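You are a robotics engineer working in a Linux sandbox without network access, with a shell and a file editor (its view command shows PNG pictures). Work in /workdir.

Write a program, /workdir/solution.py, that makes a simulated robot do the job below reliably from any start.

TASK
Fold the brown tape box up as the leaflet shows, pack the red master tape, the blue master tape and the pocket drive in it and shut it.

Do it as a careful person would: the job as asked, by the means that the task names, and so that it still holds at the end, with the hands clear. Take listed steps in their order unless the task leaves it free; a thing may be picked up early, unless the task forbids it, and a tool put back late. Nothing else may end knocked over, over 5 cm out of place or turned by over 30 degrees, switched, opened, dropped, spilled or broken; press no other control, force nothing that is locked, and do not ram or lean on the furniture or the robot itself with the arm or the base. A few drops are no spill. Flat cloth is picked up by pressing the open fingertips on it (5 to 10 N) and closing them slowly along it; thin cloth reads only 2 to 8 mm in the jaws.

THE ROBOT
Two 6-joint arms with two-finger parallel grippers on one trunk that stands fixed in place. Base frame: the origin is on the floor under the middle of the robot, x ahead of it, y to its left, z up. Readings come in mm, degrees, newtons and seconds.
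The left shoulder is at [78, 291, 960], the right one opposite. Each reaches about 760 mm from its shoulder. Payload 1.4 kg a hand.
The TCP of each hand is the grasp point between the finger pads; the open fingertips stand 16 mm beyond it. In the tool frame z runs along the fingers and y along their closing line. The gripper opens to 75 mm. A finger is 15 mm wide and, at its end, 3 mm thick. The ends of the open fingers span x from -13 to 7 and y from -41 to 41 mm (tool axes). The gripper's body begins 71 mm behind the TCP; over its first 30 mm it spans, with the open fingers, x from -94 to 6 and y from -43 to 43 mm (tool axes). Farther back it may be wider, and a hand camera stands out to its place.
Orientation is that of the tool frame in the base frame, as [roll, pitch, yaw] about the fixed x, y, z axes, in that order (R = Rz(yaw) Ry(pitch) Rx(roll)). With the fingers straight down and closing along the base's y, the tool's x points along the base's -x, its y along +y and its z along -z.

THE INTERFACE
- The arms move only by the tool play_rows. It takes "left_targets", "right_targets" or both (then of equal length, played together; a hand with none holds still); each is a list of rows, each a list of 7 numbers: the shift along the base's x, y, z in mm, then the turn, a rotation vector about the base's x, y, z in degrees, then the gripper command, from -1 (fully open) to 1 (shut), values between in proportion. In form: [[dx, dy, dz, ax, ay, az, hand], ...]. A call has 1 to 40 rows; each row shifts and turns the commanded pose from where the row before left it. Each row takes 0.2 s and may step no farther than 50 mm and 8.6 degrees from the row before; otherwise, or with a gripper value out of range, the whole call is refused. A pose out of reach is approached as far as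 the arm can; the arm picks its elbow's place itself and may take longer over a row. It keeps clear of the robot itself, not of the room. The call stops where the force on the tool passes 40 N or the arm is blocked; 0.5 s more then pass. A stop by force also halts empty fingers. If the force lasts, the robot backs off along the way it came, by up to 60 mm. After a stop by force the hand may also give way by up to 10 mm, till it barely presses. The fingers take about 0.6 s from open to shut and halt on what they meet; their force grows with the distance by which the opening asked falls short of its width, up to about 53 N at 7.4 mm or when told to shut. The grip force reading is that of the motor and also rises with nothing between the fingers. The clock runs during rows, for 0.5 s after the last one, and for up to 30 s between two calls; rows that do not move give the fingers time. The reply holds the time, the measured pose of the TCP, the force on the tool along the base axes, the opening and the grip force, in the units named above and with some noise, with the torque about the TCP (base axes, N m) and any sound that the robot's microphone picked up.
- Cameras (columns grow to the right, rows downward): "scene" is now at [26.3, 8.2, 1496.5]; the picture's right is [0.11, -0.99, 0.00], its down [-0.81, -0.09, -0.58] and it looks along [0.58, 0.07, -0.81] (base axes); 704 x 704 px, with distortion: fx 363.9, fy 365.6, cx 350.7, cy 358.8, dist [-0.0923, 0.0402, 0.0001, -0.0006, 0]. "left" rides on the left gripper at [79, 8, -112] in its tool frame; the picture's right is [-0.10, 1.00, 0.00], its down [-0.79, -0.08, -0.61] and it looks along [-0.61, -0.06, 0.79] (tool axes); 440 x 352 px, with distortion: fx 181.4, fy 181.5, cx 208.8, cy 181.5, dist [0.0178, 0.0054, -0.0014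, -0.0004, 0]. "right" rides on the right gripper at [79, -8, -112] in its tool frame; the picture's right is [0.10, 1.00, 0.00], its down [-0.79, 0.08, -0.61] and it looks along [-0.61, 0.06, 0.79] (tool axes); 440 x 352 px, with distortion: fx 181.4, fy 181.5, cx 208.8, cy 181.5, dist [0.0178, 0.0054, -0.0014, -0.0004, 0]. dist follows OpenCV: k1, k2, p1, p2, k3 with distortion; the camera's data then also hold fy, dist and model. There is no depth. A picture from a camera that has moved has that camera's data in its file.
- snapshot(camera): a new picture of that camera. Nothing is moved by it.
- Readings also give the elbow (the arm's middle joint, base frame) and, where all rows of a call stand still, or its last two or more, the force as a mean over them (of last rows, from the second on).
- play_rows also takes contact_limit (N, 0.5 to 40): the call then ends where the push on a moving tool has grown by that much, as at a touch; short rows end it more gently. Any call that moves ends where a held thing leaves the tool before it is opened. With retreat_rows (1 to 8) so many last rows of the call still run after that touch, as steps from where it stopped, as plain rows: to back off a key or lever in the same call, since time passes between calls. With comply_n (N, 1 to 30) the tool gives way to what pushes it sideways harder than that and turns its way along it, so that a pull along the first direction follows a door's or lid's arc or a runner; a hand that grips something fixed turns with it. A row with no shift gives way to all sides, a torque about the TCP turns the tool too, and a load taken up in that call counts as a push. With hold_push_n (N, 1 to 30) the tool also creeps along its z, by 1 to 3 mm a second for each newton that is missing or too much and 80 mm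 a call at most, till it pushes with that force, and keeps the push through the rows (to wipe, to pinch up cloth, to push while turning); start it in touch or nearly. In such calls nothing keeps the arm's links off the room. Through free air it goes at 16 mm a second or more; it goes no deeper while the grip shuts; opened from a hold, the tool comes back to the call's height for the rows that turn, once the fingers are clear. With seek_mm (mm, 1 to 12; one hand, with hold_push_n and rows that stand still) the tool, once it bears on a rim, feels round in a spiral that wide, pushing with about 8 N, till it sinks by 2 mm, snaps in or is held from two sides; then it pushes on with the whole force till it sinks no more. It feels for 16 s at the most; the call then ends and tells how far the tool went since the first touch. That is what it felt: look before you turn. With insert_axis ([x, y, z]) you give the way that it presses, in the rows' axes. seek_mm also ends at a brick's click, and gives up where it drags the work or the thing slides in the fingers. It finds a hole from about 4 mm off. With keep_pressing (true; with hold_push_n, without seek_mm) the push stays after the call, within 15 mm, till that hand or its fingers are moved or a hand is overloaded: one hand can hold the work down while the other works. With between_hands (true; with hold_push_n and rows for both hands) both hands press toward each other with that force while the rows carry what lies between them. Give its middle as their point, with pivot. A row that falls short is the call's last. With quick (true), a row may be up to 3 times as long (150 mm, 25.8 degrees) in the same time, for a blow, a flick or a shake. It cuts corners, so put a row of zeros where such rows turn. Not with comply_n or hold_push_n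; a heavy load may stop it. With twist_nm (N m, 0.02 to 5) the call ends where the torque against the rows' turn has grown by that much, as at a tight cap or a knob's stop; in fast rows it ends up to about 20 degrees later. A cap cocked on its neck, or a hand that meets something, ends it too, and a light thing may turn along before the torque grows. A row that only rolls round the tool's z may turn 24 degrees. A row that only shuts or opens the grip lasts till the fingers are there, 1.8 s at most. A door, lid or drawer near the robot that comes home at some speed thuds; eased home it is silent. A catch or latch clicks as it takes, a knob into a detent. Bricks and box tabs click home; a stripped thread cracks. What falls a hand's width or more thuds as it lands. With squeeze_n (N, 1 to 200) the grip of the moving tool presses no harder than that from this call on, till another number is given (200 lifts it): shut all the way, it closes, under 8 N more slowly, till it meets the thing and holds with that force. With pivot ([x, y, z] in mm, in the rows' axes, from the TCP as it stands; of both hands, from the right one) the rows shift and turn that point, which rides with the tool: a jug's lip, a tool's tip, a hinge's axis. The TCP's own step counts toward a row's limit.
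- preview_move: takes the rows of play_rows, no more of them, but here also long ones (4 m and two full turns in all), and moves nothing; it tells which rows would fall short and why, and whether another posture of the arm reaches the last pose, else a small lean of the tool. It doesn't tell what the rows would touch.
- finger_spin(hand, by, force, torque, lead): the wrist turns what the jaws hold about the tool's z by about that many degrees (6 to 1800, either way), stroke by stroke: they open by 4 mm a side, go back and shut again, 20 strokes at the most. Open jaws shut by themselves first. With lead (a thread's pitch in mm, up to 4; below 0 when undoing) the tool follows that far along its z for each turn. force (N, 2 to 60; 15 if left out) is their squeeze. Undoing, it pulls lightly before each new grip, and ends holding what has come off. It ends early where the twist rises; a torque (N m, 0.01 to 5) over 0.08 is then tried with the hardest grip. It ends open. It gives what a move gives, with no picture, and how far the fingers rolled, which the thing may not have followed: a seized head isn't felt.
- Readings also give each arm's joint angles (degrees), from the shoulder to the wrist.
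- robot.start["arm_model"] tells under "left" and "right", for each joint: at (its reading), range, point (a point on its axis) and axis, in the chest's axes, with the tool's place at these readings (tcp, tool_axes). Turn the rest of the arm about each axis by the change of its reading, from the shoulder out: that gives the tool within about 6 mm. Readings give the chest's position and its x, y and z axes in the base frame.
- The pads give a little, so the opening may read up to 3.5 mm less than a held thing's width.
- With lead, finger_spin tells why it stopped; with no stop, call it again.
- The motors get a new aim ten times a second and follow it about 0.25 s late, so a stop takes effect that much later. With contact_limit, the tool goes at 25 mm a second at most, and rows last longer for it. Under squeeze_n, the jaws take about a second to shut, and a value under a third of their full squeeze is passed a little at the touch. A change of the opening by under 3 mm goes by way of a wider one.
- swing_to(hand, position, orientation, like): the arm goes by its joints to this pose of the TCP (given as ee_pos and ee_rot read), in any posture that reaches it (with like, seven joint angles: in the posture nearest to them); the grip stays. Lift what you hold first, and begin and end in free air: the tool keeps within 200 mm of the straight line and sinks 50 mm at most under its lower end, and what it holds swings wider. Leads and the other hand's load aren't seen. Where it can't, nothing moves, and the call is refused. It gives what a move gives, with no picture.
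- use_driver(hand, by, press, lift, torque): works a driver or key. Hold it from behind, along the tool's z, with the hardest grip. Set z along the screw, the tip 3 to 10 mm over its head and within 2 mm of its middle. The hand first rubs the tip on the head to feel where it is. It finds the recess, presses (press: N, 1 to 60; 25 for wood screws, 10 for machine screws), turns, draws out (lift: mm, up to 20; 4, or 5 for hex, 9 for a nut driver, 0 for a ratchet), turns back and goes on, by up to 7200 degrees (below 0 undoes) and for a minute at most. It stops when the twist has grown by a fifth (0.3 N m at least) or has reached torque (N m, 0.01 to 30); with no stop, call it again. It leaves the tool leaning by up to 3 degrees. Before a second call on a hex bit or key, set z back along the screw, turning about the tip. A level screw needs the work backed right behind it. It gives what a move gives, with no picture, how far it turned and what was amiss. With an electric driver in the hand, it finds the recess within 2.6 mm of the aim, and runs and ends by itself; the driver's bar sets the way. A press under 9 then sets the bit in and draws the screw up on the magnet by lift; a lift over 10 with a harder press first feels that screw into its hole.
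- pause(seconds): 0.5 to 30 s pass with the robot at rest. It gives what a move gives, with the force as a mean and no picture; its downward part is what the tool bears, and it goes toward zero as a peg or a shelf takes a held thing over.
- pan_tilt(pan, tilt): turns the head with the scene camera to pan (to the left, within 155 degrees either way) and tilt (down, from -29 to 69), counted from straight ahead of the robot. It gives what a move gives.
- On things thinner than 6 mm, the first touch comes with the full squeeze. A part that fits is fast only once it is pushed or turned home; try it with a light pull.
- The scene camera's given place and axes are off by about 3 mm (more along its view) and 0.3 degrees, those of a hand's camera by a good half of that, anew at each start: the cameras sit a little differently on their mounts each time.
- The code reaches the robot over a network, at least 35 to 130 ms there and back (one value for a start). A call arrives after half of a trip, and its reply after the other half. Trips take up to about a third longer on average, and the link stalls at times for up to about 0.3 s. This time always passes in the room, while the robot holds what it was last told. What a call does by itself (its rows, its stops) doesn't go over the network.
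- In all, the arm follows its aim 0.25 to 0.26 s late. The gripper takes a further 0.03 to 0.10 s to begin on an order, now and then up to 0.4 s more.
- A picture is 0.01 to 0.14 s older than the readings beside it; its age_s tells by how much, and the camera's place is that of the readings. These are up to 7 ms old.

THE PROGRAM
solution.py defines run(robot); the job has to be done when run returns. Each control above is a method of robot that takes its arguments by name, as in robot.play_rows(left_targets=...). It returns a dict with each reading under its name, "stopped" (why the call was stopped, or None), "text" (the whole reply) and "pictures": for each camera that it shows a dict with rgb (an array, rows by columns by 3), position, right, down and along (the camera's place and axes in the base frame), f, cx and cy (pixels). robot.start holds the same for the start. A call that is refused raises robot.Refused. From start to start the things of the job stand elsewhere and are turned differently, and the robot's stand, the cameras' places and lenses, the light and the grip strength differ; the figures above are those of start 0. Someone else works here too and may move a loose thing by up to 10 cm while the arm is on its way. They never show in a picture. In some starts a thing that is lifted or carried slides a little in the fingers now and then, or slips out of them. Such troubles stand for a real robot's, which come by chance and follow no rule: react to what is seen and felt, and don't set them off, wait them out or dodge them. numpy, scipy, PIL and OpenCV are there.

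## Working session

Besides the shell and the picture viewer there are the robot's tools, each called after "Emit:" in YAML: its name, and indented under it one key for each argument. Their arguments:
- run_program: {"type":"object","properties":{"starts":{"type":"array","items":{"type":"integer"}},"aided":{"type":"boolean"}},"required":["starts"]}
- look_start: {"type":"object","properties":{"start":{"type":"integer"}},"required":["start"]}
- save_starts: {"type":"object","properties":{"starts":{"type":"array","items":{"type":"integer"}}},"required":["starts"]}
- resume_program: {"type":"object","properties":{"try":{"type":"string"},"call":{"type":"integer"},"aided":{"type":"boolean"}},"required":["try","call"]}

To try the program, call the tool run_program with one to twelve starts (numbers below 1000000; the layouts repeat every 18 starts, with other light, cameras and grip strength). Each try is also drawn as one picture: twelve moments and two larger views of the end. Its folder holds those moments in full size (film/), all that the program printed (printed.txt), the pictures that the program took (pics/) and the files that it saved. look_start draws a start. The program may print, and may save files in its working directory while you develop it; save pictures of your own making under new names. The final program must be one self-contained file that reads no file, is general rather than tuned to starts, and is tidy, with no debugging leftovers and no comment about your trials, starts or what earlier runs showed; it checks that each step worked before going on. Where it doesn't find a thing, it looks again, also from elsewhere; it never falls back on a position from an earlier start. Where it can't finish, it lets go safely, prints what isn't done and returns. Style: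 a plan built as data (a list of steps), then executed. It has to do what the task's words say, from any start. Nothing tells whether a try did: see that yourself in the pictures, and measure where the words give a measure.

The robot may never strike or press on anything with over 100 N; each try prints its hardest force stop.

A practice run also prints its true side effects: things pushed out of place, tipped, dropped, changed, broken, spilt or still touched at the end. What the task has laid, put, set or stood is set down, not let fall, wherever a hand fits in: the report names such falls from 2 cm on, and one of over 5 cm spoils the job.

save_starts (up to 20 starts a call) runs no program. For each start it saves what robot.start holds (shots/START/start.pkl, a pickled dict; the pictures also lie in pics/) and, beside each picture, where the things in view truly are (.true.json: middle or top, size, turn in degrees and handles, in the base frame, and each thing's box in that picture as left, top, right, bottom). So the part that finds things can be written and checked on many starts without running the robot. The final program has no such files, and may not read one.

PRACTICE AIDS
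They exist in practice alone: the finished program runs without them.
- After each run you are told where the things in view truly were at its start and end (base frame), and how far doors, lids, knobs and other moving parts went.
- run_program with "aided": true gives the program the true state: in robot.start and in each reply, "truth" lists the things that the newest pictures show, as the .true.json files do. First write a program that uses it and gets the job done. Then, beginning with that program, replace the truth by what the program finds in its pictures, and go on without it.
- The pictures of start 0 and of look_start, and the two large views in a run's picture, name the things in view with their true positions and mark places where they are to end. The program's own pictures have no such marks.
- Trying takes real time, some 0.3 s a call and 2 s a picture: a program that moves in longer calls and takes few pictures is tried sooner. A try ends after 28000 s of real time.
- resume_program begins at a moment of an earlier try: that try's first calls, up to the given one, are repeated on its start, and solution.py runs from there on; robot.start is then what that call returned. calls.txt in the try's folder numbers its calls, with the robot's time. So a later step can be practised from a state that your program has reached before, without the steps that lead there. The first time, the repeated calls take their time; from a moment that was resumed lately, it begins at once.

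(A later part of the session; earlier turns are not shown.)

```bash
cd /workdir; cat src/p6_fold.py
```

```text
# ---------------------------------------------------------------- folding panels up

PUSH, SEAT, LOW, STEEP = 20.0, 13.0, 20.0, 52.0
# For each panel: a place on its crease, its width, the hand's spin, and the hand's greatest leans in lifting it and in pressing it over.
PINCHES = {"far side": ((91.5, 10, 0), 51.5, -90, (53, 48)), "near side": ((-91.5, -10, 180), 51.5, -90, (53, 48)),
           "far wing": ((86.5, 255, 0), 43.5, -90, (53, 35)), "near wing": ((-86.5, 255, 180), 43.5, -90, (43, 35)),
           "flap": ((-20, 331, 90), 40.0, 0, (53, 35))}


def rest_angle(bend):
    """The angle to which a crease springs back."""
    return 0.63 * (bend - 14)


class Pinch:
    """Folds a panel with one hand: one fingertip presses the card inside the crease, the other takes the panel's edge."""

    def __init__(self, job, crease):
        self.job, self.rig, self.hand, self.crease, self.bias, self.slips = job, job.rig, "left", crease, 0.0, 0
        self.spot, self.span, self.spin, self.leans = PINCHES[crease]

    def goal(self, inset, tilt, width, order, push=0.0, inward=0.0, outer=0.0, height=0.0, box=None, **timing):
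        """The inner fingertip stands inset from the crease; the hand leans inward by tilt."""
        box = box or self.job.box
        frame, upright = box.child(*self.spot), box.axes @ rz(self.spin) @ DOWN
        out, along = frame.axes[:, 0], frame.axes[:, 1]
        tips = [fingertip(side * np.sign(upright[:, 1] @ out), width) for side in (-1, 1)]
        return Goal(frame.at(-inset, 0, height), turn(-tilt * along) @ upright, order, tips[0],
                    [(tips[0], -push * Z - inward * out), (tips[1], -outer * Z)], **timing)

    def lookout(self, angle):
        """From where the hand's camera tells best how steep the panel stands."""
        return self.goal(15 if angle < STEEP else 60, 0, OPEN, OPEN, height=72)

    def lean(self, box, steep=False):
        """How far the hand can lean in a stroke on a low or a steep panel with the box at a place; 0 if it cannot work there."""
        can = lambda inset, tilt, width, push: self.rig.exerts(self.hand, self.goal(inset, tilt, width, width, push, box=box))
        if not all(can(inset, -3, OPEN, push) for inset in (19, 50) for push in (0, PUSH)):
            return 0.0
        return next((tilt for tilt in np.arange(self.leans[steep], 26, -2.0)
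                     if (steep or can(21, tilt, 50, 12)) and can(50, tilt if steep else min(tilt, 35), 30, PUSH + 2)), 0.0)

    def station(self):
        """The pose of the box for this panel, far enough from the robot's body to leave some room for slipping."""
        poses = [self.job.station(self.crease) + shift * X for shift in range(0, 61, 4)]
        return next((pose for pose in poses if self.lean(on_table(pose - 14 * X))), poses[0])

    def well_placed(self, station):
        box = self.job.box
        on_desk = min(box.child(*self.spot).origin[0] - 4, box.at(0, 70)[0] - 30) > self.job.desk_edge
        near = np.all(np.abs(box.origin[:2] - station[:2]) < (50, 75))
        return on_desk and near and self.lean(box) >= max(27, self.lean(on_table(station)) - 6)

    def width_for(self, inset, bend, tilt):
        """The opening at which the outer finger holds the panel at an angle, by its edge or, farther on, by its face."""
        if bend <= 90 + tilt:
            return self.span * cosd(bend - tilt) + inset * cosd(tilt) + 1.5 * sind(bend - 2 * tilt)
        return (inset * sind(bend) + 1.5 * cosd(bend) + 1.5) / sind(bend - tilt)

    def stroke(self, angle, final):
        """Bends a panel on from the angle at which it stands; gives the angles at which it may stand afterwards."""
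        inset = min(22 + angle / 2, self.span + 2, OPEN - 6 - self.span * cosd(angle) - 6 * np.clip((angle - 15) / 30, 0, 1))
        inset = min(inset, 20.0) if angle < LOW else inset
        tilt = self.lean(self.job.box, bool(angle >= STEEP))
        self.seat(inset, 4.0 * (angle < 8))
        outcomes = (self.pry if angle < LOW else self.lift if angle < STEEP else self.press_over)(angle, inset, tilt, final)
        self.leave(inset if angle >= LOW else 8.0)
        return outcomes

    def seat(self, inset, outer):
        """Stands the inner fingertip on the card; where it lands amiss, it is raised and aimed anew."""
        rig, hand, crease = self.rig, self.hand, self.job.box.child(*self.spot)
        at = lambda height, push=0.0, **more: self.goal(inset + self.bias, -3, OPEN, OPEN, push, height=height, **more)
        rig.aim(hand, at(72), at(28, pace=16.0), at(14, pace=7.0), squeeze=200)
        for tries_left in (2, 1, 0):
            rig.go(hand, at(0, pace=5.0), at(0, SEAT, outer=outer, rows=3))
            miss = crease.local(rig.where(hand, at(0).point))[0] + inset
            self.seated = (round(miss), round(self.bias), 2 - tries_left)  # DEV
            if abs(miss) < 3.5 or not tries_left:
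                return
            rig.go(hand, at(0, rows=2), at(16, pace=8.0))
            self.bias = np.clip(self.bias + 0.8 * miss, -9, 9)
            rig.go(hand, at(14, rows=2))

    def pry(self, angle, inset, tilt, _):
        """Pinches a flat panel's edge and raises it by leaning the hand; after each slip the fingertips bear on harder."""
        rig, hand, reach, order = self.rig, self.hand, self.span * cosd(angle) - 2, 24.0
        push, inward = PUSH + min(6, 1.5 * self.slips), min(6.5, 3.5 + self.slips)
        shut = self.goal(inset, -3, inset + reach, order, push - 3, inward - 2, 3.0 * (angle < 8))
        rig.goal[hand] = rig.goal[hand].but(opening=order)
        rig.go(hand, shut.but(rows=3), shut.but(rows=1), squeeze=10)
        slack = np.clip(rig.width(hand) - reach, 0, 26)
        inset = -self.job.box.child(*self.spot).local(rig.where(hand, self.goal(0, 0, rig.width(hand), order).point))[0]
        trace = ['%.0f/%.0f' % (slack, inset)]  # DEV

        def leaning(lean):
            late = np.interp(lean, (24, 45), (0, 1))
            return self.goal(inset - 0.6 * late * slack, lean, reach + (1 - late) * slack, order,
                             push + late * (12 - push), inward * (1 - 0.7 * late), pace=6.8)
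        for leans, squeeze in (((-3, 7, 16), 12), ((24, (24 + tilt) / 2, tilt, tilt, tilt), 14)):
            rig.go(hand, *map(leaning, leans), squeeze=squeeze)
            trace.append('w%.0f F%s a%.0f' % (rig.width(hand), rig.force(hand).round().astype(int), REC.truth.get(self.crease, {}).get('now', 0)))  # DEV
            held = rig.width(hand) > order + 6
            if not held:
                break
        if held:
            rig.go(hand, leaning(tilt).but(rows=10))
        self.slips += not held
        say('  pry from %.0f tilt %.0f:' % (angle, tilt), *trace, self.seated, REC.angles())  # DEV
        rig.goal[hand] = self.goal(inset - 0.6 * slack, leans[-1], rig.width(hand), rig.width(hand), 10)
        return rest_angle(tilt + angle + 6) + vec(0, -8, 8) if held else vec(angle + 4, angle + 14)

    def lift(self, angle, inset, tilt, final):
        """Squeezes a slanting panel's edge lightly and raises it by leaning the hand; the jaws follow it as it comes up."""
        rig, hand, way = self.rig, self.hand, []
        order = max(6.0, self.width_for(inset, min(final, 148), tilt))
        shut = self.goal(inset, -3, inset + self.span * cosd(angle), order, SEAT, 1)
        rig.goal[hand] = rig.goal[hand].but(opening=order)
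        rig.go(hand, shut.but(rows=3), shut.but(rows=1), squeeze=11)
        w0 = rig.width(hand)  # DEV
        for lean in np.linspace(-3, tilt, 2 + int(tilt / 8)):
            bend = lean + np.degrees(np.arcsin(min(0.96, sind(angle) + inset / self.span * sind(lean))))
            way.append(self.goal(inset, lean, self.width_for(inset, bend, lean), order, np.interp(lean, (10, 40), (18, 12)), 1, pace=6.8))
        rig.go(hand, way[0].but(rows=2), *way[1:], way[-1].but(rows=3), squeeze=11)
        rig.go(hand, way[-1].but(rows=10))
        rig.goal[hand] = self.goal(inset, tilt, rig.width(hand), rig.width(hand), 10)
        say('  lift from %.0f tilt %.0f: w %.0f>%.0f' % (angle, tilt, w0, rig.width(hand)), self.seated, REC.angles())  # DEV
        if rig.width(hand) > order + 6:
            bend = tilt + max(10, np.degrees(np.arccos(min(1, (rig.width(hand) + 4) / self.span))))
            return 0.6 * (bend - 13) + vec(0, -8, 8)
        return vec(angle + 4, angle + 14, 72)

    def press_over(self, angle, inset, tilt, final):
        """Pushes a steep panel over to final degrees with the outer finger."""
        rig, hand, way = self.rig, self.hand, []
        for bend in np.r_[np.linspace(angle + 10, 75 + tilt, 5), np.linspace(min(final, 90 + tilt), final, 4)]:
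            lean = np.clip(bend - 65, 0, tilt)
            width = min(OPEN, self.width_for(inset, bend, lean))
            way.append(self.goal(inset, lean, width, width - 1, PUSH - 1, 4.5, pace=7.0))
        rig.go(hand, *way, squeeze=16)
        rig.go(hand, way[-1].but(rows=20))
        say('  over from %.0f tilt %.0f w %.0f/%.0f' % (angle, tilt, rig.width(hand), way[-1].opening), self.seated, rig.force(hand).round(), REC.angles())  # DEV
        rest = max(angle, rest_angle(final - 5))
        return np.linspace(rest, angle, 1 + int(np.ceil((rest - angle) / 10)))

    def leave(self, inset):
        """Opens the jaws as the hand comes upright, so that the panel springs back freely."""
        tilt = np.degrees(np.arccos(-self.rig.goal[self.hand].axes[2, 2]))
        self.rig.go(self.hand, self.goal(inset, tilt / 2, OPEN, OPEN, 6.0, rows=6, pace=11.0),
                    self.goal(inset, 0, OPEN, OPEN, rows=2, pace=14.0), self.goal(inset, -3, OPEN, OPEN, height=9),
                    self.goal(inset, -3, OPEN, OPEN, height=72), squeeze=200)


def fold_panel(job, crease, target, final):
    """Bends a panel over, stroke by stroke and in the end to final degrees, until it stays at an angle when let go."""
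    pinch, eyes = Pinch(job, crease), job.eyes
    station, full_strokes = pinch.station(), 0
    for _ in range(24):
        bring_box(job, station, lambda: pinch.well_placed(station))
        if crease not in job.guesses[0]:
            job.guesses = [{crease: max(0.0, eyes.angle(crease))}]
        lookout = job.guesses[0][crease]
        job.approach(pinch.hand, lambda: pinch.lookout(lookout), from_above=True)
        angle = max(0.0, eyes.angle(crease))
        if angle >= target - 3 * max(0, full_strokes - 1):
            return
        if pinch.lean(job.box):
            try:
                outcomes = pinch.stroke(angle, final + 3 * min(2, full_strokes))
                full_strokes += angle >= STEEP
            except Stopped as error:
                say('  stopped', str(error)[20:70], REC.angles())  # DEV
                outcomes = np.arange(angle, 92, 10.0)
            job.expect(*[{crease: outcome} for outcome in outcomes])
    raise Trouble("the %s does not stay up" % crease)


# For each ear: the signs of its x and y, how far it is turned, and the least angle at which it has to stay.
EARS = {"far back ear": (1, 1, 173, 85), "near back ear": (-1, 1, 165, 85), "far front ear": (1, -1, 152, 76), "near front ear": (-1, -1, 152, 76)}


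def fold_ears(job):
    """Turns the ears in, one hand holding the blank down, and once more those that spring back too far."""
    for more, leeway in ((0, 0), (6, 0), (6, 8), (0, 8)):
        names = [name for name, (*_, least) in EARS.items() if job.eyes.angle(name) < least - leeway]
        say('  ears', {SHORT[name]: round(job.eyes.angle(name)) for name in EARS}, REC.angles())  # DEV
        if not names:
            return
        bring_box(job, job.station("walls"))
        hold_down(job, "right", -190, 17, 42)
        for name in names:
            side, end, target, _ = EARS[name]
            fold_ear(job, name, side, end, target + more)
        lift_off(job.rig, "right", 50)
        job.overview()
    raise Trouble("the ears do not stay in")


def fold_ear(job, crease, side, end, target):
    """Grips an ear and turns it round its crease; side and end are the signs of its x and y."""
    rig, hand = job.rig, "left"
    sense, arm = side * end, 46.0 if side > 0 or end > 0 else 34.0

    def goal(angle, opening, height=28.0):
        place = vec(side * 92, end * 93.5, height) + rz(sense * angle) @ Y * end * arm
        return Goal(job.box.at(*place), job.box.axes @ rz(sense * (angle - 90)) @ DOWN, opening, pace=16.0)
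    start, rest = job.eyes.angle(crease) - 4, min(91, rest_angle(target))
    first = next((angle for angle in np.arange(start, 95, 3.0) if rig.reaches(hand, goal(angle, 0))), None)
    if first is None:
        raise Trouble("the %s is out of reach" % crease)
    wide = min(OPEN, 36 + first - start)
    job.approach(hand, lambda: goal(first, wide, 72))
    job.expect(*[{crease: angle} for angle in np.arange(rest, start, -12.0)])
    rig.go(hand, goal(first, wide, 72), goal(first, wide))
    rig.go(hand, goal(first, 0).but(rows=3), *[goal(angle, 0) for angle in np.linspace(first, target, 15)], goal(target, 0).but(rows=14))
    say('  ear %.0f' % first, rig.width(hand), REC.angles())  # DEV
    rig.go(hand, *[goal(angle, 0) for angle in np.linspace(target, rest + 4, 5)[1:]], goal(rest, 26).but(rows=2), goal(rest, 26, 72).but(pace=25.0))
    job.guesses = [{}]
    job.eyes.folded(crease, rest, 5.0)


# ---------------------------------------------------------------- the front wall

FLEX = 0.3      # mm that a fingertip gives way for each newton, unseen by the readings


def follow(job, hand, goals, gain=0.15, most=8.0, sideways=1.0, near=7.0):
    """Goes through goals one call at a time and adds force where the hand lags behind."""
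    rig, extra = job.rig, np.zeros(3)
    for goal in goals:
        for _ in range(3):
            rig.go(hand, goal.but(force=goal.force + extra))
            lag = (goal.place + FLEX * (goal.force + extra) - rig.where(hand, goal.point)) * vec(sideways, sideways, 1)
            tell(job, hand, 'f%s' % (job.box.axes.T @ extra)[1:].round())  # DEV
            extra = np.clip(extra + gain * lag, -most, most)
            if np.linalg.norm(lag) < near:
                break


WALL_TOP = vec(-10, -97, 52.5)
FRONT_LOCKED = {"front wall": 90, "wall top": 90, "inner wall": 90, "near front ear": 90, "far front ear": 90}
FRONT_SPRUNG = [{"front wall": 51, "wall top": top, "inner wall": inner} for top, inner in ((45, 50), (34, 72), (40, 10), (5, 5))]


def fold_front(job):
    """Stands the front wall up and rolls the inner wall down over the ears until its tabs lock."""
    rig, eyes = job.rig, job.eyes
    if eyes.angle("front wall") < 75:
        bring_box(job, job.station("walls"))
        wall, bent, clicks = eyes.angle("front wall"), eyes.angle("wall top") + eyes.angle("inner wall"), rig.clicks
        if wall < 15:
            raise_front(job)
        hold_square(job)
        if bent > 78:
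            catch_front(job, wall)
        else:
            bent = max(0.0, bent) * (wall >= 15)
            stand_front(job, wall, bent)
        if bent > 78 or bend_over(job, bent):
            lock_front(job)
        leave_front(rig)
        rig.go("left", rig.goal["left"].but(opening=OPEN, rows=2), squeeze=200)
        lift_off(rig, "left", 70)
        job.overview()
        if eyes.angle("front wall") < 75:
            raise Trouble("the inner wall did not lock")
        if rig.clicks >= clicks + 2:
            return
    press_front(job)


def hold_square(job):
    """One left fingertip holds the base down while the other finger holds the near side upright, as a stop for the front wall."""
    def goal(height, width, push=0.0, **timing):
        axes = job.box.axes @ rx(-18) @ rz(-90) @ DOWN
        inner = fingertip(np.sign(axes[:, 1] @ job.box.axes[:, 0]), width)
        return Goal(job.box.at(-35, 45, height), axes, width, inner, [(inner, -push * Z)], **timing)
    job.approach("left", lambda: goal(72, OPEN))
    job.rig.go("left", goal(72, OPEN), goal(12, OPEN, pace=16.0), goal(1, OPEN, pace=6.0), goal(1, OPEN, 22, rows=4))
    job.rig.go("left", goal(1, 58, 22, rows=4).but(opening=46), goal(1, 58, 22, rows=3).but(opening=46), squeeze=8)
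    tell(job, 'left', 'square')  # DEV


def raise_front(job):
    """The left hand lifts the box by an ear so that the right one gets under the inner wall."""
    rig = job.rig
    grip = lambda height, opening, roll=0: Goal(job.box.at(-64, -95.5, height), job.box.axes @ ry(roll) @ DOWN, opening)
    under = lambda y, z: Goal(job.box.at(-10, y, z), job.box.axes @ rx(52) @ DOWN, 0, pace=16.0)
    job.approach("right", lambda: under(-222, 60))
    job.approach("left", lambda: grip(72, 36))
    rig.move(left=[grip(28, 36), grip(28, 0).but(rows=3), grip(58, 0, 9).but(pace=10.0)], right=[under(-222, 9)])
    tell(job, 'left', 'lifted')  # DEV
    rig.go("right", under(-188, 12).but(pace=9.0))
    tell(job, 'right', 'under')  # DEV
    rig.go("left", grip(44, 0, 5).but(pace=8.0), grip(44, 30, 5).but(rows=2), grip(84, 30))
    job.eyes.folded("front wall", 4, 5.0)
    job.eyes.moved(spread=10.0)


def upright_from(angle):
    """The direction, in the box's frame, of a front wall that is raised by an angle."""
    return vec(0, -cosd(angle), sind(angle))


def pushing_front(job, wall, direction, lean, width, force, lever):
    """The inner fingertip on the inner wall, which points along direction, with the front wall at the angle wall."""
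    point, normal = fingertip(1, width + 3), upright_from(direction + 90)
    top = vec(-10, -97, 1.5) + 51 * upright_from(wall) + 2.5 * upright_from(wall + min(90, 1.5 * (direction - wall)))
    return Goal(job.box.at(*(top + lever * upright_from(direction) - 3 * normal)), job.box.axes @ rx(lean) @ DOWN, width, point,
                [(point, force * job.box.axes @ normal)], pace=12.0)


def stand_front(job, wall, bent):
    """Raises the front wall by the inner wall, which is bent from it by an angle."""
    stages = [pushing_front(job, angle, angle + bent, lean, width, 3, lever) for angle, lean, width, lever in
              ((8, 52, 0, 34), (20, 52, 0, 32), (32, 48, 0, 30), (44, 42, 0, 28), (56, 35, 10, 26), (68, 35, 30, 25), (80, 35, 50, 24))
              if angle > wall - 14]
    if wall >= 15:
        outside = stages[0].eased().but(place=stages[0].place - 55 * job.box.axes[:, 1], pace=20.0)
        job.approach("right", lambda: outside.but(place=outside.place + 40 * Z), height=100.0)
        job.rig.go("right", outside)
    job.expect(FRONT_LOCKED, *FRONT_SPRUNG)
    job.rig.go("right", *stages)
    follow(job, "right", [pushing_front(job, 90, 90 + bent, 35, 62, 4.0, 24)], 0.3, sideways=0.0, near=3.5)


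def bend_over(job, bent):
    """Cranks the inner wall over the ears, pushing square to it wherever it has got to; says whether it lies level.

    The fingertip stays close to the wall's top, or else the inner crease gives way first and the tabs end too high.
    At the end it slides out toward the tabs. The first push, against the ears, tells where the wall truly stands.
    """
    rig, box = job.rig, job.box
    tip = lambda: box.local(rig.where("right", rig.goal["right"].point))
    rig.go("right", rig.goal["right"].but(force=rig.goal["right"].force + 2 * box.axes @ upright_from(180 + bent), rows=3))
    rise = tip()[2] - WALL_TOP[2]
    error = np.clip(tip()[1] - WALL_TOP[1] - (rise * sind(bent + 5) - 4) / cosd(bent + 5), -12, 12)
    hinge, moment, outward, last = WALL_TOP + error * Y, 170.0, 0.0, 0.0
    job.eyes.state[POSE][:2] += 0.7 * error * box.axes[:2, 1]
    say('  hinge error %.0f' % error)  # DEV
    for _ in range(18):
        _, y, z = tip() - hinge
        radius, angle = np.hypot(y, z), atan2d(z, -y) % 360
        direction = angle + np.degrees(4 / radius)
        tell(job, 'right', 'd%.0f r%.0f m%.0f o%.0f' % (direction, radius, moment, outward))  # DEV
        if direction > 180 and radius > 31:
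            return True
        wanted = np.interp(direction, (160, 180), (26, 37))
        moment, last = moment + 35 * (direction < min(last + 4, 180)), direction
        outward = np.clip(0.5 * outward + 0.3 * (wanted - radius), -2, 7)
        push = min(moment / radius, np.interp(direction, (170, 185), (12, 7)))
        width = np.interp(direction, (112, 188), (62, 52))
        point = fingertip(1, width + 3)
        place = hinge + (radius + np.clip(wanted - radius, -4, 8)) * upright_from(min(angle + 13, 183))
        force = push * upright_from(direction + 95) + outward * upright_from(direction + 5)
        rig.go("right", Goal(box.at(*place), box.axes @ rx(np.interp(direction, (90, 180), (35, 9))) @ DOWN, width, point,
                             [(point, box.axes @ force)], pace=8.0, rows=2))
    return False


def catch_front(job, wall):
    """Pushes a front wall that has sprung back upright again with the outer finger, the other one over the inner wall."""
    def pushing(angle, force, lift=0.0):
        outer, normal = fingertip(-1, 58), vec(0, sind(angle), cosd(angle))
        place = vec(-10, -97 - 39 * cosd(angle) - lift, 1.5 + 39 * sind(angle) + lift) - 2 * normal
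        return Goal(job.box.at(*place), job.box.axes @ rx(np.interp(angle, (50, 90), (48, 22))) @ DOWN, 58, outer,
                    [(outer, force * job.box.axes @ normal)], pace=12.0)
    job.approach("right", lambda: pushing(wall, 0, 40), height=100.0)
    job.expect(FRONT_LOCKED, *FRONT_SPRUNG)
    job.rig.go("right", pushing(wall, 0, 40), pushing(wall - 8, 0))
    follow(job, "right", [pushing(angle, 6) for angle in np.linspace(wall, 90, 4)[1:]], sideways=0.5)


def lock_front(job):
    """Presses the inner wall down, then shuts the jaws on both walls and rocks them until the tabs drop into their slots."""
    rig, box = job.rig, job.box

    def closing(width, height, push, lean):
        outer, inner = fingertip(-1, width), fingertip(1, width)
        return Goal(box.at(-10, -99, height), box.axes @ rx(lean) @ DOWN, width, outer, [(inner, -push * Z), (outer, 2 * box.axes @ Y)], pace=8.0)
    follow(job, "right", [closing(*stage) for stage in ((44, 38, 8, 8), (35, 24, 8, 5), (28, 14, 5, 2), (20, 10, 3, 0))], sideways=0.0)
    shut, clicks = closing(9, 10, 0, 0).but(opening=0), rig.clicks
    for _ in range(4):
        rig.go("right", shut.but(rows=3), shut.but(rows=5), squeeze=200)
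        tell(job, 'right', 'shut')  # DEV
        if rig.clicks > clicks or rig.width("right") > 25:
            break
        for lean in (-6, -12, 6):
            rig.go("right", closing(9, 10, 0, lean).but(opening=0, force=-8 * Z, rows=4), squeeze=24)
    rig.go("right", shut.but(rows=3), squeeze=10)


def leave_front(rig):
    loose = rig.goal["right"].eased().about(TIP)
    loose = loose.but(opening=max(26, loose.opening))
    rig.go("right", loose, loose.but(place=vec(*loose.place[:2], TABLE + 118), pace=25.0, rows=1), squeeze=200)
    tell(JOB, 'right', 'off')  # DEV


def press_front(job):
    """Presses the inner wall home with the flank of the shut fingers."""
    goal = lambda height: Goal(job.box.at(-10, -81, height), job.box.axes @ rx(48) @ DOWN, 0)
    job.approach("right", lambda: goal(80))
    job.rig.go("right", goal(80), goal(58).but(pace=10.0), goal(48).but(pace=5.0), goal(48).but(force=job.box.axes @ vec(0, -4, -24), rows=5))
    tell(job, 'right', 'top')  # DEV
    lift_off(job.rig, "right", 35)
    job.expect(FRONT_LOCKED, *FRONT_SPRUNG)
    job.overview()
    if job.eyes.angle("front wall") < 75:
        raise Trouble("the inner wall did not lock")
```

```bash
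cd /workdir; cat src/p8_lid.py src/p9_plan.py src/zz_dev.py; cat dev/dry.py; cat dev/ed.py
```

```text
# ---------------------------------------------------------------- the lid

LID_SHUT = {"back wall": 90, "lid": 90, "flap": 90}
LID_SPRUNG = [{"back wall": wall, "lid": lid, "flap": 66} for wall, lid in ((88, 76), (86, 58), (68, 52), (50, 46), (50, 12), (12, 0))]
LOW_HINGE, TOP_HINGE = (96, 1.5), (96, 52.5)


def on_lid(box, hinge, lever, angle, lean, force=0.0, **timing):
    """The shut left fingertips on the outside of the lid, which points along an angle from a hinge."""
    along, normal = vec(0, cosd(angle), sind(angle)), vec(0, -sind(angle), cosd(angle))
    return Goal(box.at(*(vec(-10, *hinge) + lever * along - 4 * normal)), box.axes @ rx(-lean) @ DOWN, 0, TIP,
                [(TIP, force * box.axes @ normal)], **{"pace": 20.0, **timing})


def shoehorn(box, lean, force=3.0, back=0.0, opening=40.0, **timing):
    """The right hand's inner finger laid over the front wall, as a ramp for the flap; back draws it out along its length."""
    pad = fingertip(1, opening) - 8 * Z
    axes = box.axes @ rx(lean) @ DOWN
    return Goal(box.at(0, -89.5, 54) - back * axes[:, 2], axes, opening, pad, [(pad, force * box.axes @ vec(0, -0.35, -0.94))], **timing)


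def shut_lid(job):
    """Swings the lid over, leads the flap in behind the front wall and presses the lid home."""
    rig, eyes = job.rig, job.eyes
    if eyes.angle("lid") < 83:
        bring_box(job, job.station("packing"), lambda: eyes.angle("lid") > 30 and np.abs(eyes.pose - job.station("packing")).max() < 40)
        if eyes.angle("back wall") + eyes.angle("lid") < 120:
            raise_lid(job)
        else:
            reach_lid(job)
        tuck_lid(job)
        job.overview()
        keep(job, eyes.take('scene'), tag='lid')  # DEV
    if eyes.angle("lid") < 83 or eyes.angle("back wall") < 82:
        raise Trouble("the lid does not stay shut")


def raise_lid(job):
    """The right hand holds the front wall while the left one gets behind the lid and pushes it up."""
    rig, eyes = job.rig, job.eyes
    clamp = lambda height, opening: Goal(job.box.at(0, -94, height), job.box.axes @ DOWN, opening, pace=16.0)
    job.approach("right", lambda: clamp(75, 30))
    rig.go("right", clamp(75, 30), clamp(32, 30), clamp(32, 0).but(rows=3), clamp(32, 0).but(force=-6 * Z, rows=3), squeeze=16)
    tell(job, 'right', 'clamp')  # DEV
    wall, slope = eyes.angle("back wall"), eyes.angle("back wall") + eyes.angle("lid")
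    if slope < 25:
        lift_lid(job)
        box = job.box
        way = [on_lid(box, LOW_HINGE, *stage) for stage in ((290, 32, 30), (285, 7, 60), (205, 8, 60))]
    else:
        start = max(8, min(wall, slope) - 25)
        job.approach("left", lambda: on_lid(job.box, LOW_HINGE, 290, start, 50), height=300.0)
        job.expect(LID_SHUT, *LID_SPRUNG)
        box = job.box
        way = [on_lid(box, LOW_HINGE, 200, start, 55)]
    rig.go("left", *way)
    tell(job, 'left', 'under')  # DEV
    rig.go("left", *[on_lid(box, LOW_HINGE, 205, angle, lean, 1) for angle, lean in ((20, 60), (35, 60), (50, 55), (65, 50), (80, 45), (92, 40))
                     if angle > slope - 40], on_lid(box, TOP_HINGE, 155, 105, 35, 1.5), on_lid(box, TOP_HINGE, 152, 118, 30, 1.5))
    tell(job, 'left', '118')  # DEV
    rig.go("right", clamp(32, 30).but(rows=3), shoehorn(box, 10, 0, -8).but(place=box.at(0, -85, 54), pace=10.0), shoehorn(box, 30, 1, pace=14.0), squeeze=200)


def lift_lid(job):
    """Lifts the flat lid by its flap, so that it stays a little off the desk."""
    flap = job.eyes.angle("flap")

    def by_flap(angle, opening, out=16.0):
        place = vec(-20, *LOW_HINGE) + rx(angle) @ vec(0, 235 + out * cosd(flap), out * sind(flap))
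        return Goal(job.box.at(*place), job.box.axes @ rx(angle + flap - 90) @ DOWN, opening, pace=20.0)
    job.approach("left", lambda: by_flap(0, 44, 70))
    job.expect(LID_SHUT, *LID_SPRUNG)
    job.rig.go("left", by_flap(0, 44, 70), by_flap(0, 44), by_flap(0, 0).but(rows=3), *[by_flap(angle, 0) for angle in (10, 20, 30, 42, 55)],
               by_flap(55, 0).but(rows=12))
    tell(job, 'left', 'flap up')  # DEV
    job.rig.go("left", *[by_flap(angle, 0) for angle in (42, 30, 20)], by_flap(20, 40).but(rows=2), by_flap(20, 40, 65))
    tell(job, 'left', 'flap off')  # DEV


def reach_lid(job):
    """Brings both hands to a lid that has sprung back and stands over the box."""
    rig, slope = job.rig, job.eyes.angle("back wall") + job.eyes.angle("lid")
    job.approach("right", lambda: shoehorn(job.box, 55, 0, 45), height=100.0)
    rig.travel(260.0, left=on_lid(job.box, TOP_HINGE, 152, slope - 22, 25))
    job.expect(LID_SHUT, *LID_SPRUNG)
    rig.go("right", shoehorn(job.box, 55, 0, 45).but(place=shoehorn(job.box, 55, 0, 45).place + 5 * Z), shoehorn(job.box, 55, 0).but(place=job.box.at(0, -87, 58)))


def tuck_lid(job):
    rig, box = job.rig, job.box
    lid = lambda angle, force, **timing: on_lid(box, TOP_HINGE, 152, angle, 25, force, **timing)
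    rig.go("right", shoehorn(box, 55, pace=14.0), shoehorn(box, 55, rows=2))
    tell(job, 'right', 'horn')  # DEV
    slope = atan2d(*(box.local(rig.where("left")) - (0, *TOP_HINGE))[:0:-1])
    rig.go("left", *[lid(angle, 2.0, pace=14.0) for angle in np.linspace(min(slope, 150), 160, 5)[1:]], lid(160, 2.0, rows=2))
    tell(job, 'left', '160')  # DEV
    keep(job, job.eyes.take('right'), tag='lid')  # DEV
    rig.move(right=[shoehorn(box, 40, 5, pace=10.0), shoehorn(box, 24, 5, pace=10.0), shoehorn(box, 24, 5, rows=2)], left=[lid(160, 4.0, rows=2)])
    tell(job, 'right', 'swept')  # DEV
    keep(job, job.eyes.take('right'), tag='lid')  # DEV
    follow(job, "left", [lid(angle, force, pace=6.0) for angle, force in ((165, 5), (170, 7), (174, 9))], 0.3, sideways=0.0, near=6.0)
    tell(job, 'right', 'tucked')  # DEV
    keep(job, job.eyes.take('right'), tag='lid')  # DEV
    rig.go("right", shoehorn(box, 34, 2, pace=8.0), shoehorn(box, 40, 0, 14, pace=6.0), shoehorn(box, 45, 0, 60))
    tell(job, 'right', 'out')  # DEV
    rig.go("left", lid(178, 9, pace=6.0), lid(180, 14, rows=4), lid(180, 14, rows=10))
    tell(job, 'left', 'press')  # DEV
    lift_off(rig, "left", 60)
    tell(job, 'left', 'off')  # DEV
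    keep(job, job.eyes.take('right'), tag='lid')  # DEV


# ---------------------------------------------------------------- the plan

PLAN = [
    ("find the box and the things", survey),
    ("put the things aside", clear_desk),
    ("fold up the far side", fold_panel, "far side", 82, 153),
    ("fold up the near side", fold_panel, "near side", 78, 153),
    ("fold in the ears", fold_ears),
    ("roll and lock the front wall", fold_front),
    ("fold up the far wing", fold_panel, "far wing", 84, 158),
    ("fold up the near wing", fold_panel, "near wing", 84, 158),
    ("fold up the flap", fold_panel, "flap", 60, 126),
    ("pack the red tape", pack, "red tape", 39, -36, 90),
    ("pack the blue tape", pack, "blue tape", -39, -36, 90),
    ("pack the pocket drive", pack, "pocket drive", -5, 47, 0),
    ("shut the lid", shut_lid),
]
ATTEMPTS = 4


def attempt(job, action, arguments):
    """Does one step; after a trouble it clears the hands, looks anew and tries again. Gives the last trouble, if any."""
    trouble = None
    for _ in range(ATTEMPTS):
        try:
            if trouble:
                job.rig.back_off()
                job.overview()
            action(job, *arguments)
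            return None
        except (Trouble, job.rig.robot.Refused) as error:
            trouble = error
            print("trouble:", error)
            say('TROUBLE', str(error)[:150], REC.angles())  # DEV
    return trouble


def run(robot):
    job = Job(robot)
    globals()['JOB'] = job  # DEV
    for index, (title, action, *arguments) in enumerate(PLAN):
        say('=====', title, 't=%.0f' % job.rig.reading['time'], REC.angles())  # DEV
        trouble = attempt(job, action, arguments)
        if trouble and GO_ON: continue  # DEV
        if trouble:
            job.rig.back_off()
            print("Not done: %s (%s)." % ("; ".join(step[0] for step in PLAN[index:]), trouble))
            return
    print("The box is folded, packed and shut.")


# ================================================================ DEV
import pickle, time, os, glob, traceback
np.set_printoptions(suppress=True, precision=1, linewidth=220)
CAL={'left':vec(0.04,0.14,0.42,2.73,0.65,1.93,0.03,0.23,0.31,22.4,.6,2.7),'right':vec(-0.15,-0.11,-0.79,1.62,0.16,1.13,0.03,0.25,0.72,8.9,.4,2.1)}
NAMES={'right side':'far side','left side':'near side','right front ear':'far front ear','left front ear':'near front ear','right back ear':'far back ear','left back ear':'near back ear','right lid wing':'far wing','left lid wing':'near wing','lid flap':'flap'}
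SHORT={'far side':'fS','near side':'nS','far front ear':'fFE','near front ear':'nFE','far back ear':'fBE','near back ear':'nBE','far wing':'fW','near wing':'nW','flap':'fl','front wall':'FW','wall top':'WT','inner wall':'IW','back wall':'BW','lid':'lid'}
class Rec:
    def __init__(s,r,n0=0):
        s._r=r; s.start=r.start; s.Refused=r.Refused; s.n0=n0; s.log=[('start',{},{k:v for k,v in r.start.items() if k!='pictures'})]; s.f=open('log.txt','w'); s.truth={}; s.told={}; s.views=[]; s.items=[]; s.fresh=set(); s.see(r.start)
    def see(s,o):
        T=o.get('truth') or []
        if T: s.fresh=set(); s.items=[t for t in T if 'box' not in t['name']] or s.items
        for t in T:
            n=t['name'].replace('brown tape box','').strip(); n=NAMES.get(n,n); s.truth[n]=t; s.fresh.add(n)
    def __getattr__(s,n):
        def f(**k):
            t0=time.time(); o=getattr(s._r,n)(**k); o['wall']=time.time()-t0; s.log.append((n,k,{a:b for a,b in o.items() if a!='pictures'})); s.see(o); return o
        return f
    def n(s): return s.n0+len(s.log)-1
    def p(s,*a): print('#%d'%s.n(),*a,file=s.f,flush=True)
    def save(s): s.p('wall %.0f'%sum(l[2].get('wall',0) for l in s.log),'sim',max(l[2].get('time') or 0 for l in s.log)); pickle.dump(s.log,open('log.pkl','wb')); DRY or [pickle.dump(s.views[i:i+20],open('views%02d.pkl'%(i//20),'wb')) for i in range(0,len(s.views),20)]
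    def angles(s):
        b=s.truth.get('')
        if not b or 'centre' not in b: return ''
        
        t='box(%d,%d,%d)%d/%d '%(*b['centre'][:2],b['centre'][2]-751,b['yaw'],b['tilt']);old,s.lastbox=s.__dict__.get('lastbox'),t
        return (t if t!=old else '')+' '.join('%s=%.0f'%(SHORT[k],t['now']) for k,t in s.truth.items() if k in SHORT and k in s.fresh and s.news(k,t))
    def news(s,k,t):
        if abs(t.get('now',0)-s.told.get(k,0))<1.5: return False
        s.told[k]=t.get('now',0);return True
REC=None
try: RUN=int(os.path.basename(os.getcwd())[:3]);START=int(os.getcwd().split('start')[-1])
except ValueError: RUN=START=0
def say(*a): REC.p(*a)
def tell(job,hand,tag='',frame=None):
    rig=job.rig;f=frame or job.box;g=rig.goal[hand]
    say(tag,hand[0],'want',f.local(g.place).round().astype(int),'is',f.local(rig.where(hand,g.point)).round().astype(int),'F',(f.axes.T@rig.force(hand)).round().astype(int),'w%.0f'%rig.width(hand),REC.angles(),[l[:60] for l in rig.reading['text'].split('\n') if not l.startswith(('left','right','time','chest','head','stop'))] or '')
AIMS=False;DRY=False;GO_ON=False;OVERRIDE=False;STOP=99
def keep(job,view,**k):
    if not DRY: REC.views.append(dict(n=REC.n(),cam=view.camera,pic=view.picture,joints=view.joints,openings=view.openings,laden=view.laden,state=job.eyes.state.copy(),cov=job.eyes.covariance.astype('f'),truth={n:t['now'] if 'now' in t else (t.get('centre'),t.get('yaw')) for n,t in REC.truth.items()},items=REC.items,**k))
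def check(job,view,found,guesses,tag=''):
    tag=tag or next(iter(guesses[0]),'');E=job.eyes;keep(job,view,found=found,tag=tag,guesses=guesses,prior=job.eyes.before);b=REC.truth.get('');L=getattr(E,'last',((0,0),0,0));txt=''
    if b:
        d=E.pose-vec(*b['centre'][:2],b['yaw']);bad={n:t['now'] for n,t in REC.truth.items() if n in SHORT and 'now' in t and n in REC.fresh and abs(E.angle(n)-t['now'])>(3 if n==tag else 9)}
        txt='d%s '%d+' '.join('%s:%.0f/%.0f'%(SHORT[n],E.angle(n),a) for n,a in bad.items())
        if OVERRIDE:
            for n,a in bad.items():
                if abs(E.angle(n)-a)>6 and (n!=tag or OVERRIDE>1): E.folded(n,a,2.)
            if OVERRIDE>1 and np.abs(d).max()>22: E.state[:3]-=d
    if (tag in CREASES and view.camera!='scene' and (not b or tag in bad)) or not found or (b and (set(bad)-{tag} or np.abs(d).max()>9)) or min(L[0])<.6: say('look',view.camera[0],'' if found else 'FAILED',tag,'%.0f'%E.angle(tag) if tag in CREASES else '','%.2f %.2f s%.0f n%d'%(*L[0],L[1],L[2]),txt)
def check_item(job,view,name,score,pose):
    keep(job,view,item=name,score=score,pose=pose);T=[t for t in REC.items if ('drive' in t['name'])==('drive' in name)];e=''
    if T: t=min(T,key=lambda t:np.hypot(*(pose[:2]-t['centre'][:2])));e=np.r_[pose[:2]-t['centre'][:2],wrap(pose[2]-t['yaw'],180)]
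    if view.camera!='scene' or score<.48 or (T and np.abs(e).max()>11): say('item',view.camera[0],name,'%.2f'%score,pose.round(),e)
def safe(f):
    def g(*a,**k):
        try: f(*a,**k)
        except Exception: say('HOOK',traceback.format_exc()[-200:])
    return g
check,check_item,tell=safe(check),safe(check_item),safe(tell)
real_run=run
def run(robot):
    global REC
    REC=Rec(robot);del PLAN[STOP:]
    try: real_run(REC)
    except Exception: say('Traceback '+traceback.format_exc()[-900:])
    finally: say('END',REC.angles());REC.save()
_doubt=Eyes.doubt
def doubt(self,*a): _doubt(self,*a);self.before=(self.state.copy(),self.covariance.astype('f'))
Eyes.doubt=doubt
import pickle,json,os,sys,types,numpy as np
os.makedirs('/tmp/dry',exist_ok=True);os.chdir('/tmp/dry')
EDGE={9:150,**{s:200 for s in(1,2,8,11,12,14)},4:250,16:250,6:350,17:350}
def one(S):
    M=types.ModuleType('sol');G=M.__dict__
    exec(compile(open('/workdir/solution.py').read(),'solution.py','exec'),G);vec=G['vec']
    T=json.load(open(f'/workdir/shots/{S}/pics/000_scene.true.json'))['things']
    b=[t for t in T if t['name']=='brown tape box'][0];its=sorted([t for t in T if 'box' not in t['name']],key=lambda t:'drive' not in t['name'])
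    W=dict(pose=vec(*b['centre'][:2],b['yaw']),items={n:vec(*t['centre'][:2],t['yaw']) for n,t in zip(G['ITEMS'],its)},held=None,ang={});notes=[]
    for n in G['ITEMS']: W['items'].setdefault(n,vec(500,-200,0))
    class Mock:
        class Refused(Exception):pass
        def __init__(s):
            s.start=pickle.load(open(f'/workdir/shots/{S}/start.pkl','rb'))
            s.P={h:list(G['forward'](h,np.array(s.start[h+'_joint angles'])[[0,1,3,4,5,6]])[:2]) for h in('left','right')};s.o=dict(s.start,stopped=None,text='')
        def play_rows(s,**k):
            o=dict(s.o)
            for h in('left','right'):
                rows=k.get(h+'_targets') or []
                for r in rows:
                    assert len(rows)<=40 and np.linalg.norm(r[:3])<=50 and np.linalg.norm(r[3:6])<=8.6 and abs(r[6])<=1,r
                    s.P[h]=[s.P[h][0]+r[:3],G['turn'](r[3:6])@s.P[h][1]];q,e=G['inverse'](h,*s.P[h])
                    o[h+'_joint angles']=[*q[:2],0,*q[2:]];o[h+'_grip_width']=37.5*(1-r[6])
                    if h=='right' and r[6]==1 and W['held']: o[h+'_grip_width']=G['ITEMS'][W['held']][1]
            o['time']+=.2*max(len(k.get(h+'_targets') or []) for h in('left','right'))+.6;s.o=o;return dict(o)
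        def swing_to(s,hand,position,orientation,like=None):
            s.P[hand]=[np.array(position),G['Rotation'].from_euler('xyz',orientation,degrees=True).as_matrix()];return s.play_rows(**{hand+'_targets':[[0]*6+[1-s.o[hand+'_grip_width']/37.5]]})
        def pause(s,seconds):s.o['time']+=seconds;return dict(s.o)
        def pan_tilt(s,**k):return dict(s.o)
        def snapshot(s,camera):return dict(pictures={camera:s.start['pictures'][camera]},time=s.o['time'])
    E=G['Eyes']
    def fit(s,v,g=({},),**k):
        s.state[:3]=W['pose']
        for crease,a in g[0].items(): s.folded(crease,W['ang'].get(crease,a))
        return True
    E.fit=E.locate=fit;E.take=lambda s,c:types.SimpleNamespace(camera=c);E.desk_edge=lambda s,v:EDGE.get(S,300)
    om=E.moved
    def moved(s,pose=None,spread=4):
        if pose is not None: W['pose']=pose.copy()
    E.moved=moved
    E.items=lambda s,v,names,*a,**k:{n:(.6,W['items'][n].copy()) for n in names}
    def refine(s,v,n,*a,**k):
        if v.camera=='right': W['held']=n
        return .6,W['items'][n].copy()
    E.refine=refine
    def wrapf(name,after,holder=None):
        f=getattr(holder,name) if holder else G[name]
        def g(*a,**k): r=f(*a,**k);after(*a,**k);return r
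        setattr(holder,name,g) if holder else G.__setitem__(name,g)
    def slid(rig,hand,goal,shift,*a):
        if hand=='left': notes.append('dragbox');W['pose'][:2]+=shift[:2]
        else: W['items'][W['held']][:2]+=shift[:2];notes.append('drag')
        W['held']=None
    def put(job,n,goal,*a): W['items'][n]=vec(*goal.place[:2],0);W['held']=None;notes.append('put')
    def stroked(p,a,*_):
        c=[n for n,v in G['PINCHES'].items() if v[0]==p.spot][0];W['ang'][c]=5 if a<2 else 22 if a<15 else 40 if a<30 else 65 if a<55 else 98
        if a<2: notes.append('%s:%d'%(G['SHORT'][c],p.lean(p.job.box)))
    wrapf('slide',slid);wrapf('set_down',put);wrapf('stroke',stroked,G['Pinch'])
    o_at=G['Rig'].order_for;seen={}
    def order_for(self,hand,goal):
        r=o_at(self,hand,goal);q=self.wanted[hand];p,R=G['true_pose'](hand,q,self.errors[hand]);e=np.linalg.norm(G['turn_of'](R@goal.axes.T));d=np.linalg.norm(p+R@goal.point-goal.place)
        if (e>3 or d>2) and goal.place[2]<815:
            f=sys._getframe();st=[]
            while f: st.append(f.f_code.co_name);f=f.f_back
            key=[n for n in st if n not in('order_for','orders_for','play','move','go','travel','approach','follow','g','<genexpr>')][0]+':'+hand[0];seen[key]=np.maximum(seen.get(key,0),(round(e),round(d)))
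        return r
    G['Rig'].order_for=order_for;G['DRY']=True;G['print']=lambda *a,**k:print(*a,**k) if 'file' in k else None
    G['check']=G['check_item']=G['keep']=lambda *a,**k:None
    if os.path.exists('/workdir/dev/dry_more.py'): exec(open('/workdir/dev/dry_more.py').read(),dict(G=G,W=W,E=E))
    G['run'](Mock());t=open('log.txt').read()
    print(S,t[t.index('Traceback'):] if 'Traceback' in t else t.splitlines()[-1].split('sim')[1][:4],*notes,{k:v.tolist() for k,v in seen.items()},*{l.split(' ',1)[1] for l in t.splitlines() if 'TROUBLE' in l})
for S in map(int,sys.argv[1:]) if sys.argv[1:] else range(18): one(S)
def sub(f,a,b,n=1):
    s=open(f).read(); assert a in s,(f,a); open(f,'w').write(s.replace(a,b,n))
def between(f,a,b,new):
    s=open(f).read(); i=s.index(a); j=s.index(b,i) if b else len(s); open(f,'w').write(s[:i]+new+s[j:])
S='/workdir/src/';C=S+'p1_core.py';R=S+'p2_rig.py';B=S+'p3_box.py';Ey=S+'p4_eyes.py';J=S+'p5_job.py';F=S+'p6_fold.py';I=S+'p7_items.py';L=S+'p8_lid.py';P=S+'p9_plan.py';D=S+'zz_dev.py'
```

```bash
cd /workdir; sed -n '/shut the lid/,$p' runs/056_start85/log.txt | cut -c1-230; cat dev/calls.py; for s in 73 80 82; do python3 dev/calls.py 056 $s; done
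```

```text
#494 ===== shut the lid t=966 
#497 look r    0.80 0.86 s2 n315 d[-3.1 -2.4  0.7] IW:72/97 WT:20/82
#498 clamp r want [  0 -94  32] is [  0 -96  29] F [1 0 8] w9 box(400,16,0)-1/0  
#501 look l    0.85 0.91 s4 n316 d[-2.5 -4.7  0.4] IW:73/98 WT:20/83
#502 flap up l want [-20 222 207] is [-24 226 205] F [ 1  1 -1] w2 box(399,17,1)0/0 lid=13 fl=64 
#503 flap off l want [-20 317 147] is [-23 318 147] F [ 0 -1 -1] w40 box(402,18,0)-1/0 lid=-1 fl=70 
#504   (the arm was blocked; the comm)
#507 TROUBLE a move was stopped: stopped in row 12 (left hand): the arm was blocked; the commanded pose is now the measured one box(402,19,0)-1/0 
#510   (the arm was blocked; the comma)
#512 TROUBLE a move was stopped: stopped in row 6 (left hand): the arm was blocked; the commanded pose is now the measured one 
#520 look r    0.79 0.86 s1 n322 d[-3.4 -3.1 -0.2] IW:73/97 WT:19/82
#521 clamp r want [  0 -94  32] is [ -3 -95  29] F [0 0 8] w9 box(402,18,0)-1/0 BW=14 
#524 look l    0.65 0.84 s0 n309 d[-2.8 -2.1 -0.2] IW:73/97 WT:19/83
#525 flap up l want [-20 222 208] is [-21 224 208] F [1 1 0] w0 box(403,15,0)-2/0 lid=10 fl=77 
#526 flap off l want [-20 320 147] is [-21 323 147] F [-1  0 -1] w40 lid=-2 fl=70 
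#527   (the arm was blocked; the comm)
#530 TROUBLE a move was stopped: stopped in row 11 (left hand): the arm was blocked; the commanded pose is now the measured one 
#532 END 
#532 wall 828 sim 1045.7
import sys;sys.path.insert(0,'/workdir/dev')
from full import *
def calls(r,s,want):
    L=pickle.load(open('/workdir/runs/%03d_start%d/log.pkl'%(r,s),'rb'));jq=lambda o,h:np.array(o[h+'_joint angles'])[[0,1,3,4,5,6]]
    V=[d for d in views(r,s) if 'found' in d]
    P={h:list(forward(h,jq(L[0][2],h))[:2]) for h in HANDS}
    for n,(name,k,o) in enumerate(L):
        if name=='play_rows':
            import re
            m=re.search(r'row (\d+)',str(o.get('stopped')));upto=int(m[1]) if m else 99
            for h in HANDS:
                rows=k.get(h+'_targets') or []
                for row in rows[:upto]: P[h]=[P[h][0]+row[:3],turn(row[3:6])@P[h][1]]
                if rows and (n in want or (not want and o.get('stopped'))):
                    d=[d for d in V if d['n']<=n][-1];q=jq(o,h);t,Rr=true_pose(h,q,d['state'][ARM[h]]);b=on_table(d['state'][:3]);qo=inverse(h,*P[h])[0]
                    print(s,'#%d'%n,h[0],'%d/%d'%(min(upto,len(rows)),len(rows)),str(o.get('stopped'))[30:52],'tip',b.local(t+Rr@TIP).round().astype(int),'q',q.round().astype(int),'ord-q',(qo-q).round().astype(int),'lag',(P[h][0]-forward(h,q)[0]).round().astype(int),'F',np.round(o[h+'_contact_force']).astype(int),'w%.0f'%o[h+'_grip_width'])
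            if o.get('stopped'):
                for h in HANDS: P[h]=list(forward(h,jq(o,h))[:2])
        if name=='swing_to':
            h=k['hand'];P[h]=[np.array(k['position']),Rotation.from_euler('xyz',k['orientation'],degrees=True).as_matrix()]
if __name__=='__main__':
    for a in sys.argv[2:]:
        s,*w=a.split(':');calls(int(sys.argv[1]),int(s),[n for x in w for p in [list(map(int,x.split('-')))] for n in range(p[0],p[-1]+1)])
73 #142 l 20/20  the arm was blocked ( tip [66  7 23] q [ 36  34 143 -42 118 -61] ord-q [ 0  4  4 16 -9  4] lag [-88  33 -71] F [ 1 -1  1] w21
73 #167 l 2/9 the force on the tool  tip [-112   -6    2] q [ 46  36 110  38  91 -18] ord-q [-2  5  1 -7 -4 -3] lag [  5  -5 -35] F [-1  0  0] w64
73 #318 r 2/2  the held thing left t tip [-10 -86  28] q [44 66 47 65 88 29] ord-q [ 1  3  1 -3  0  1] lag [ -9   8 -28] F [4 4 1] w38
73 #320 r 2/2  the held thing left t tip [-11 -88  20] q [45 67 46 65 90 29] ord-q [ 1  4 -3 -1 -1  1] lag [ -5  14 -20] F [-2 -1  2] w29
80 #116 l 1/9 the force on the tool  tip [113  10   4] q [ 16  54  74  52  88 -59] ord-q [ 0  8  2  0 -5  0] lag [-47  -3 -66] F [1 0 2] w61
80 #162 l 2/20 the held thing left th tip [61  8 27] q [ 38  34 140 -34 128 -51] ord-q [  0   5   3  14 -15   5] lag [-84  21 -79] F [ 1 -1  2] w22
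80 #201 l 3/15 the force on the tool  tip [-111   -9   16] q [ 38  41 100  49  72 -30] ord-q [-3  8 -3 -8  2 -6] lag [ 40   6 -47] F [ 1 -1  0] w47
80 #338 r 2/2  the held thing left t tip [-11 -85  28] q [44 62 53 60 88 33] ord-q [ 1  2 -1 -2  0  1] lag [ -3  13 -17] F [3 4 2] w31
82 #153 l 5/20 the held thing left th tip [52 10 22] q [ 43  39 124 -17 135 -35] ord-q [  1   5   3  11 -16   4] lag [-74  15 -81] F [ 1 -2  3] w27
82 #182 l 9/15 the force on the tool  tip [-104   -7   20] q [ 34  50  87  61  63 -38] ord-q [-2  7 -4 -7  2 -7] lag [ 38   3 -49] F [ 2 -1  2] w48
82 #225 l 22/22  the force on the tool tip [-39 -26  15] q [ 24  69  50  78  62 -42] ord-q [ -1   7   2 -14   8  -7] lag [ 32  23 -83] F [ 3 -1  1] w32
82 #349 r 2/2  the held thing left t tip [ -8 -81  29] q [43 62 54 63 84 39] ord-q [ 1  3  1 -3  1  1] lag [ -6   3 -27] F [-1 -1  4] w38
82 #397 l 2/17 the force on the tool  tip [ 99 255  11] q [  9  28 124   6  94 -71] ord-q [ 1  2  9  3 -3  2] lag [-88  -1 -47] F [1 0 0] w43
```

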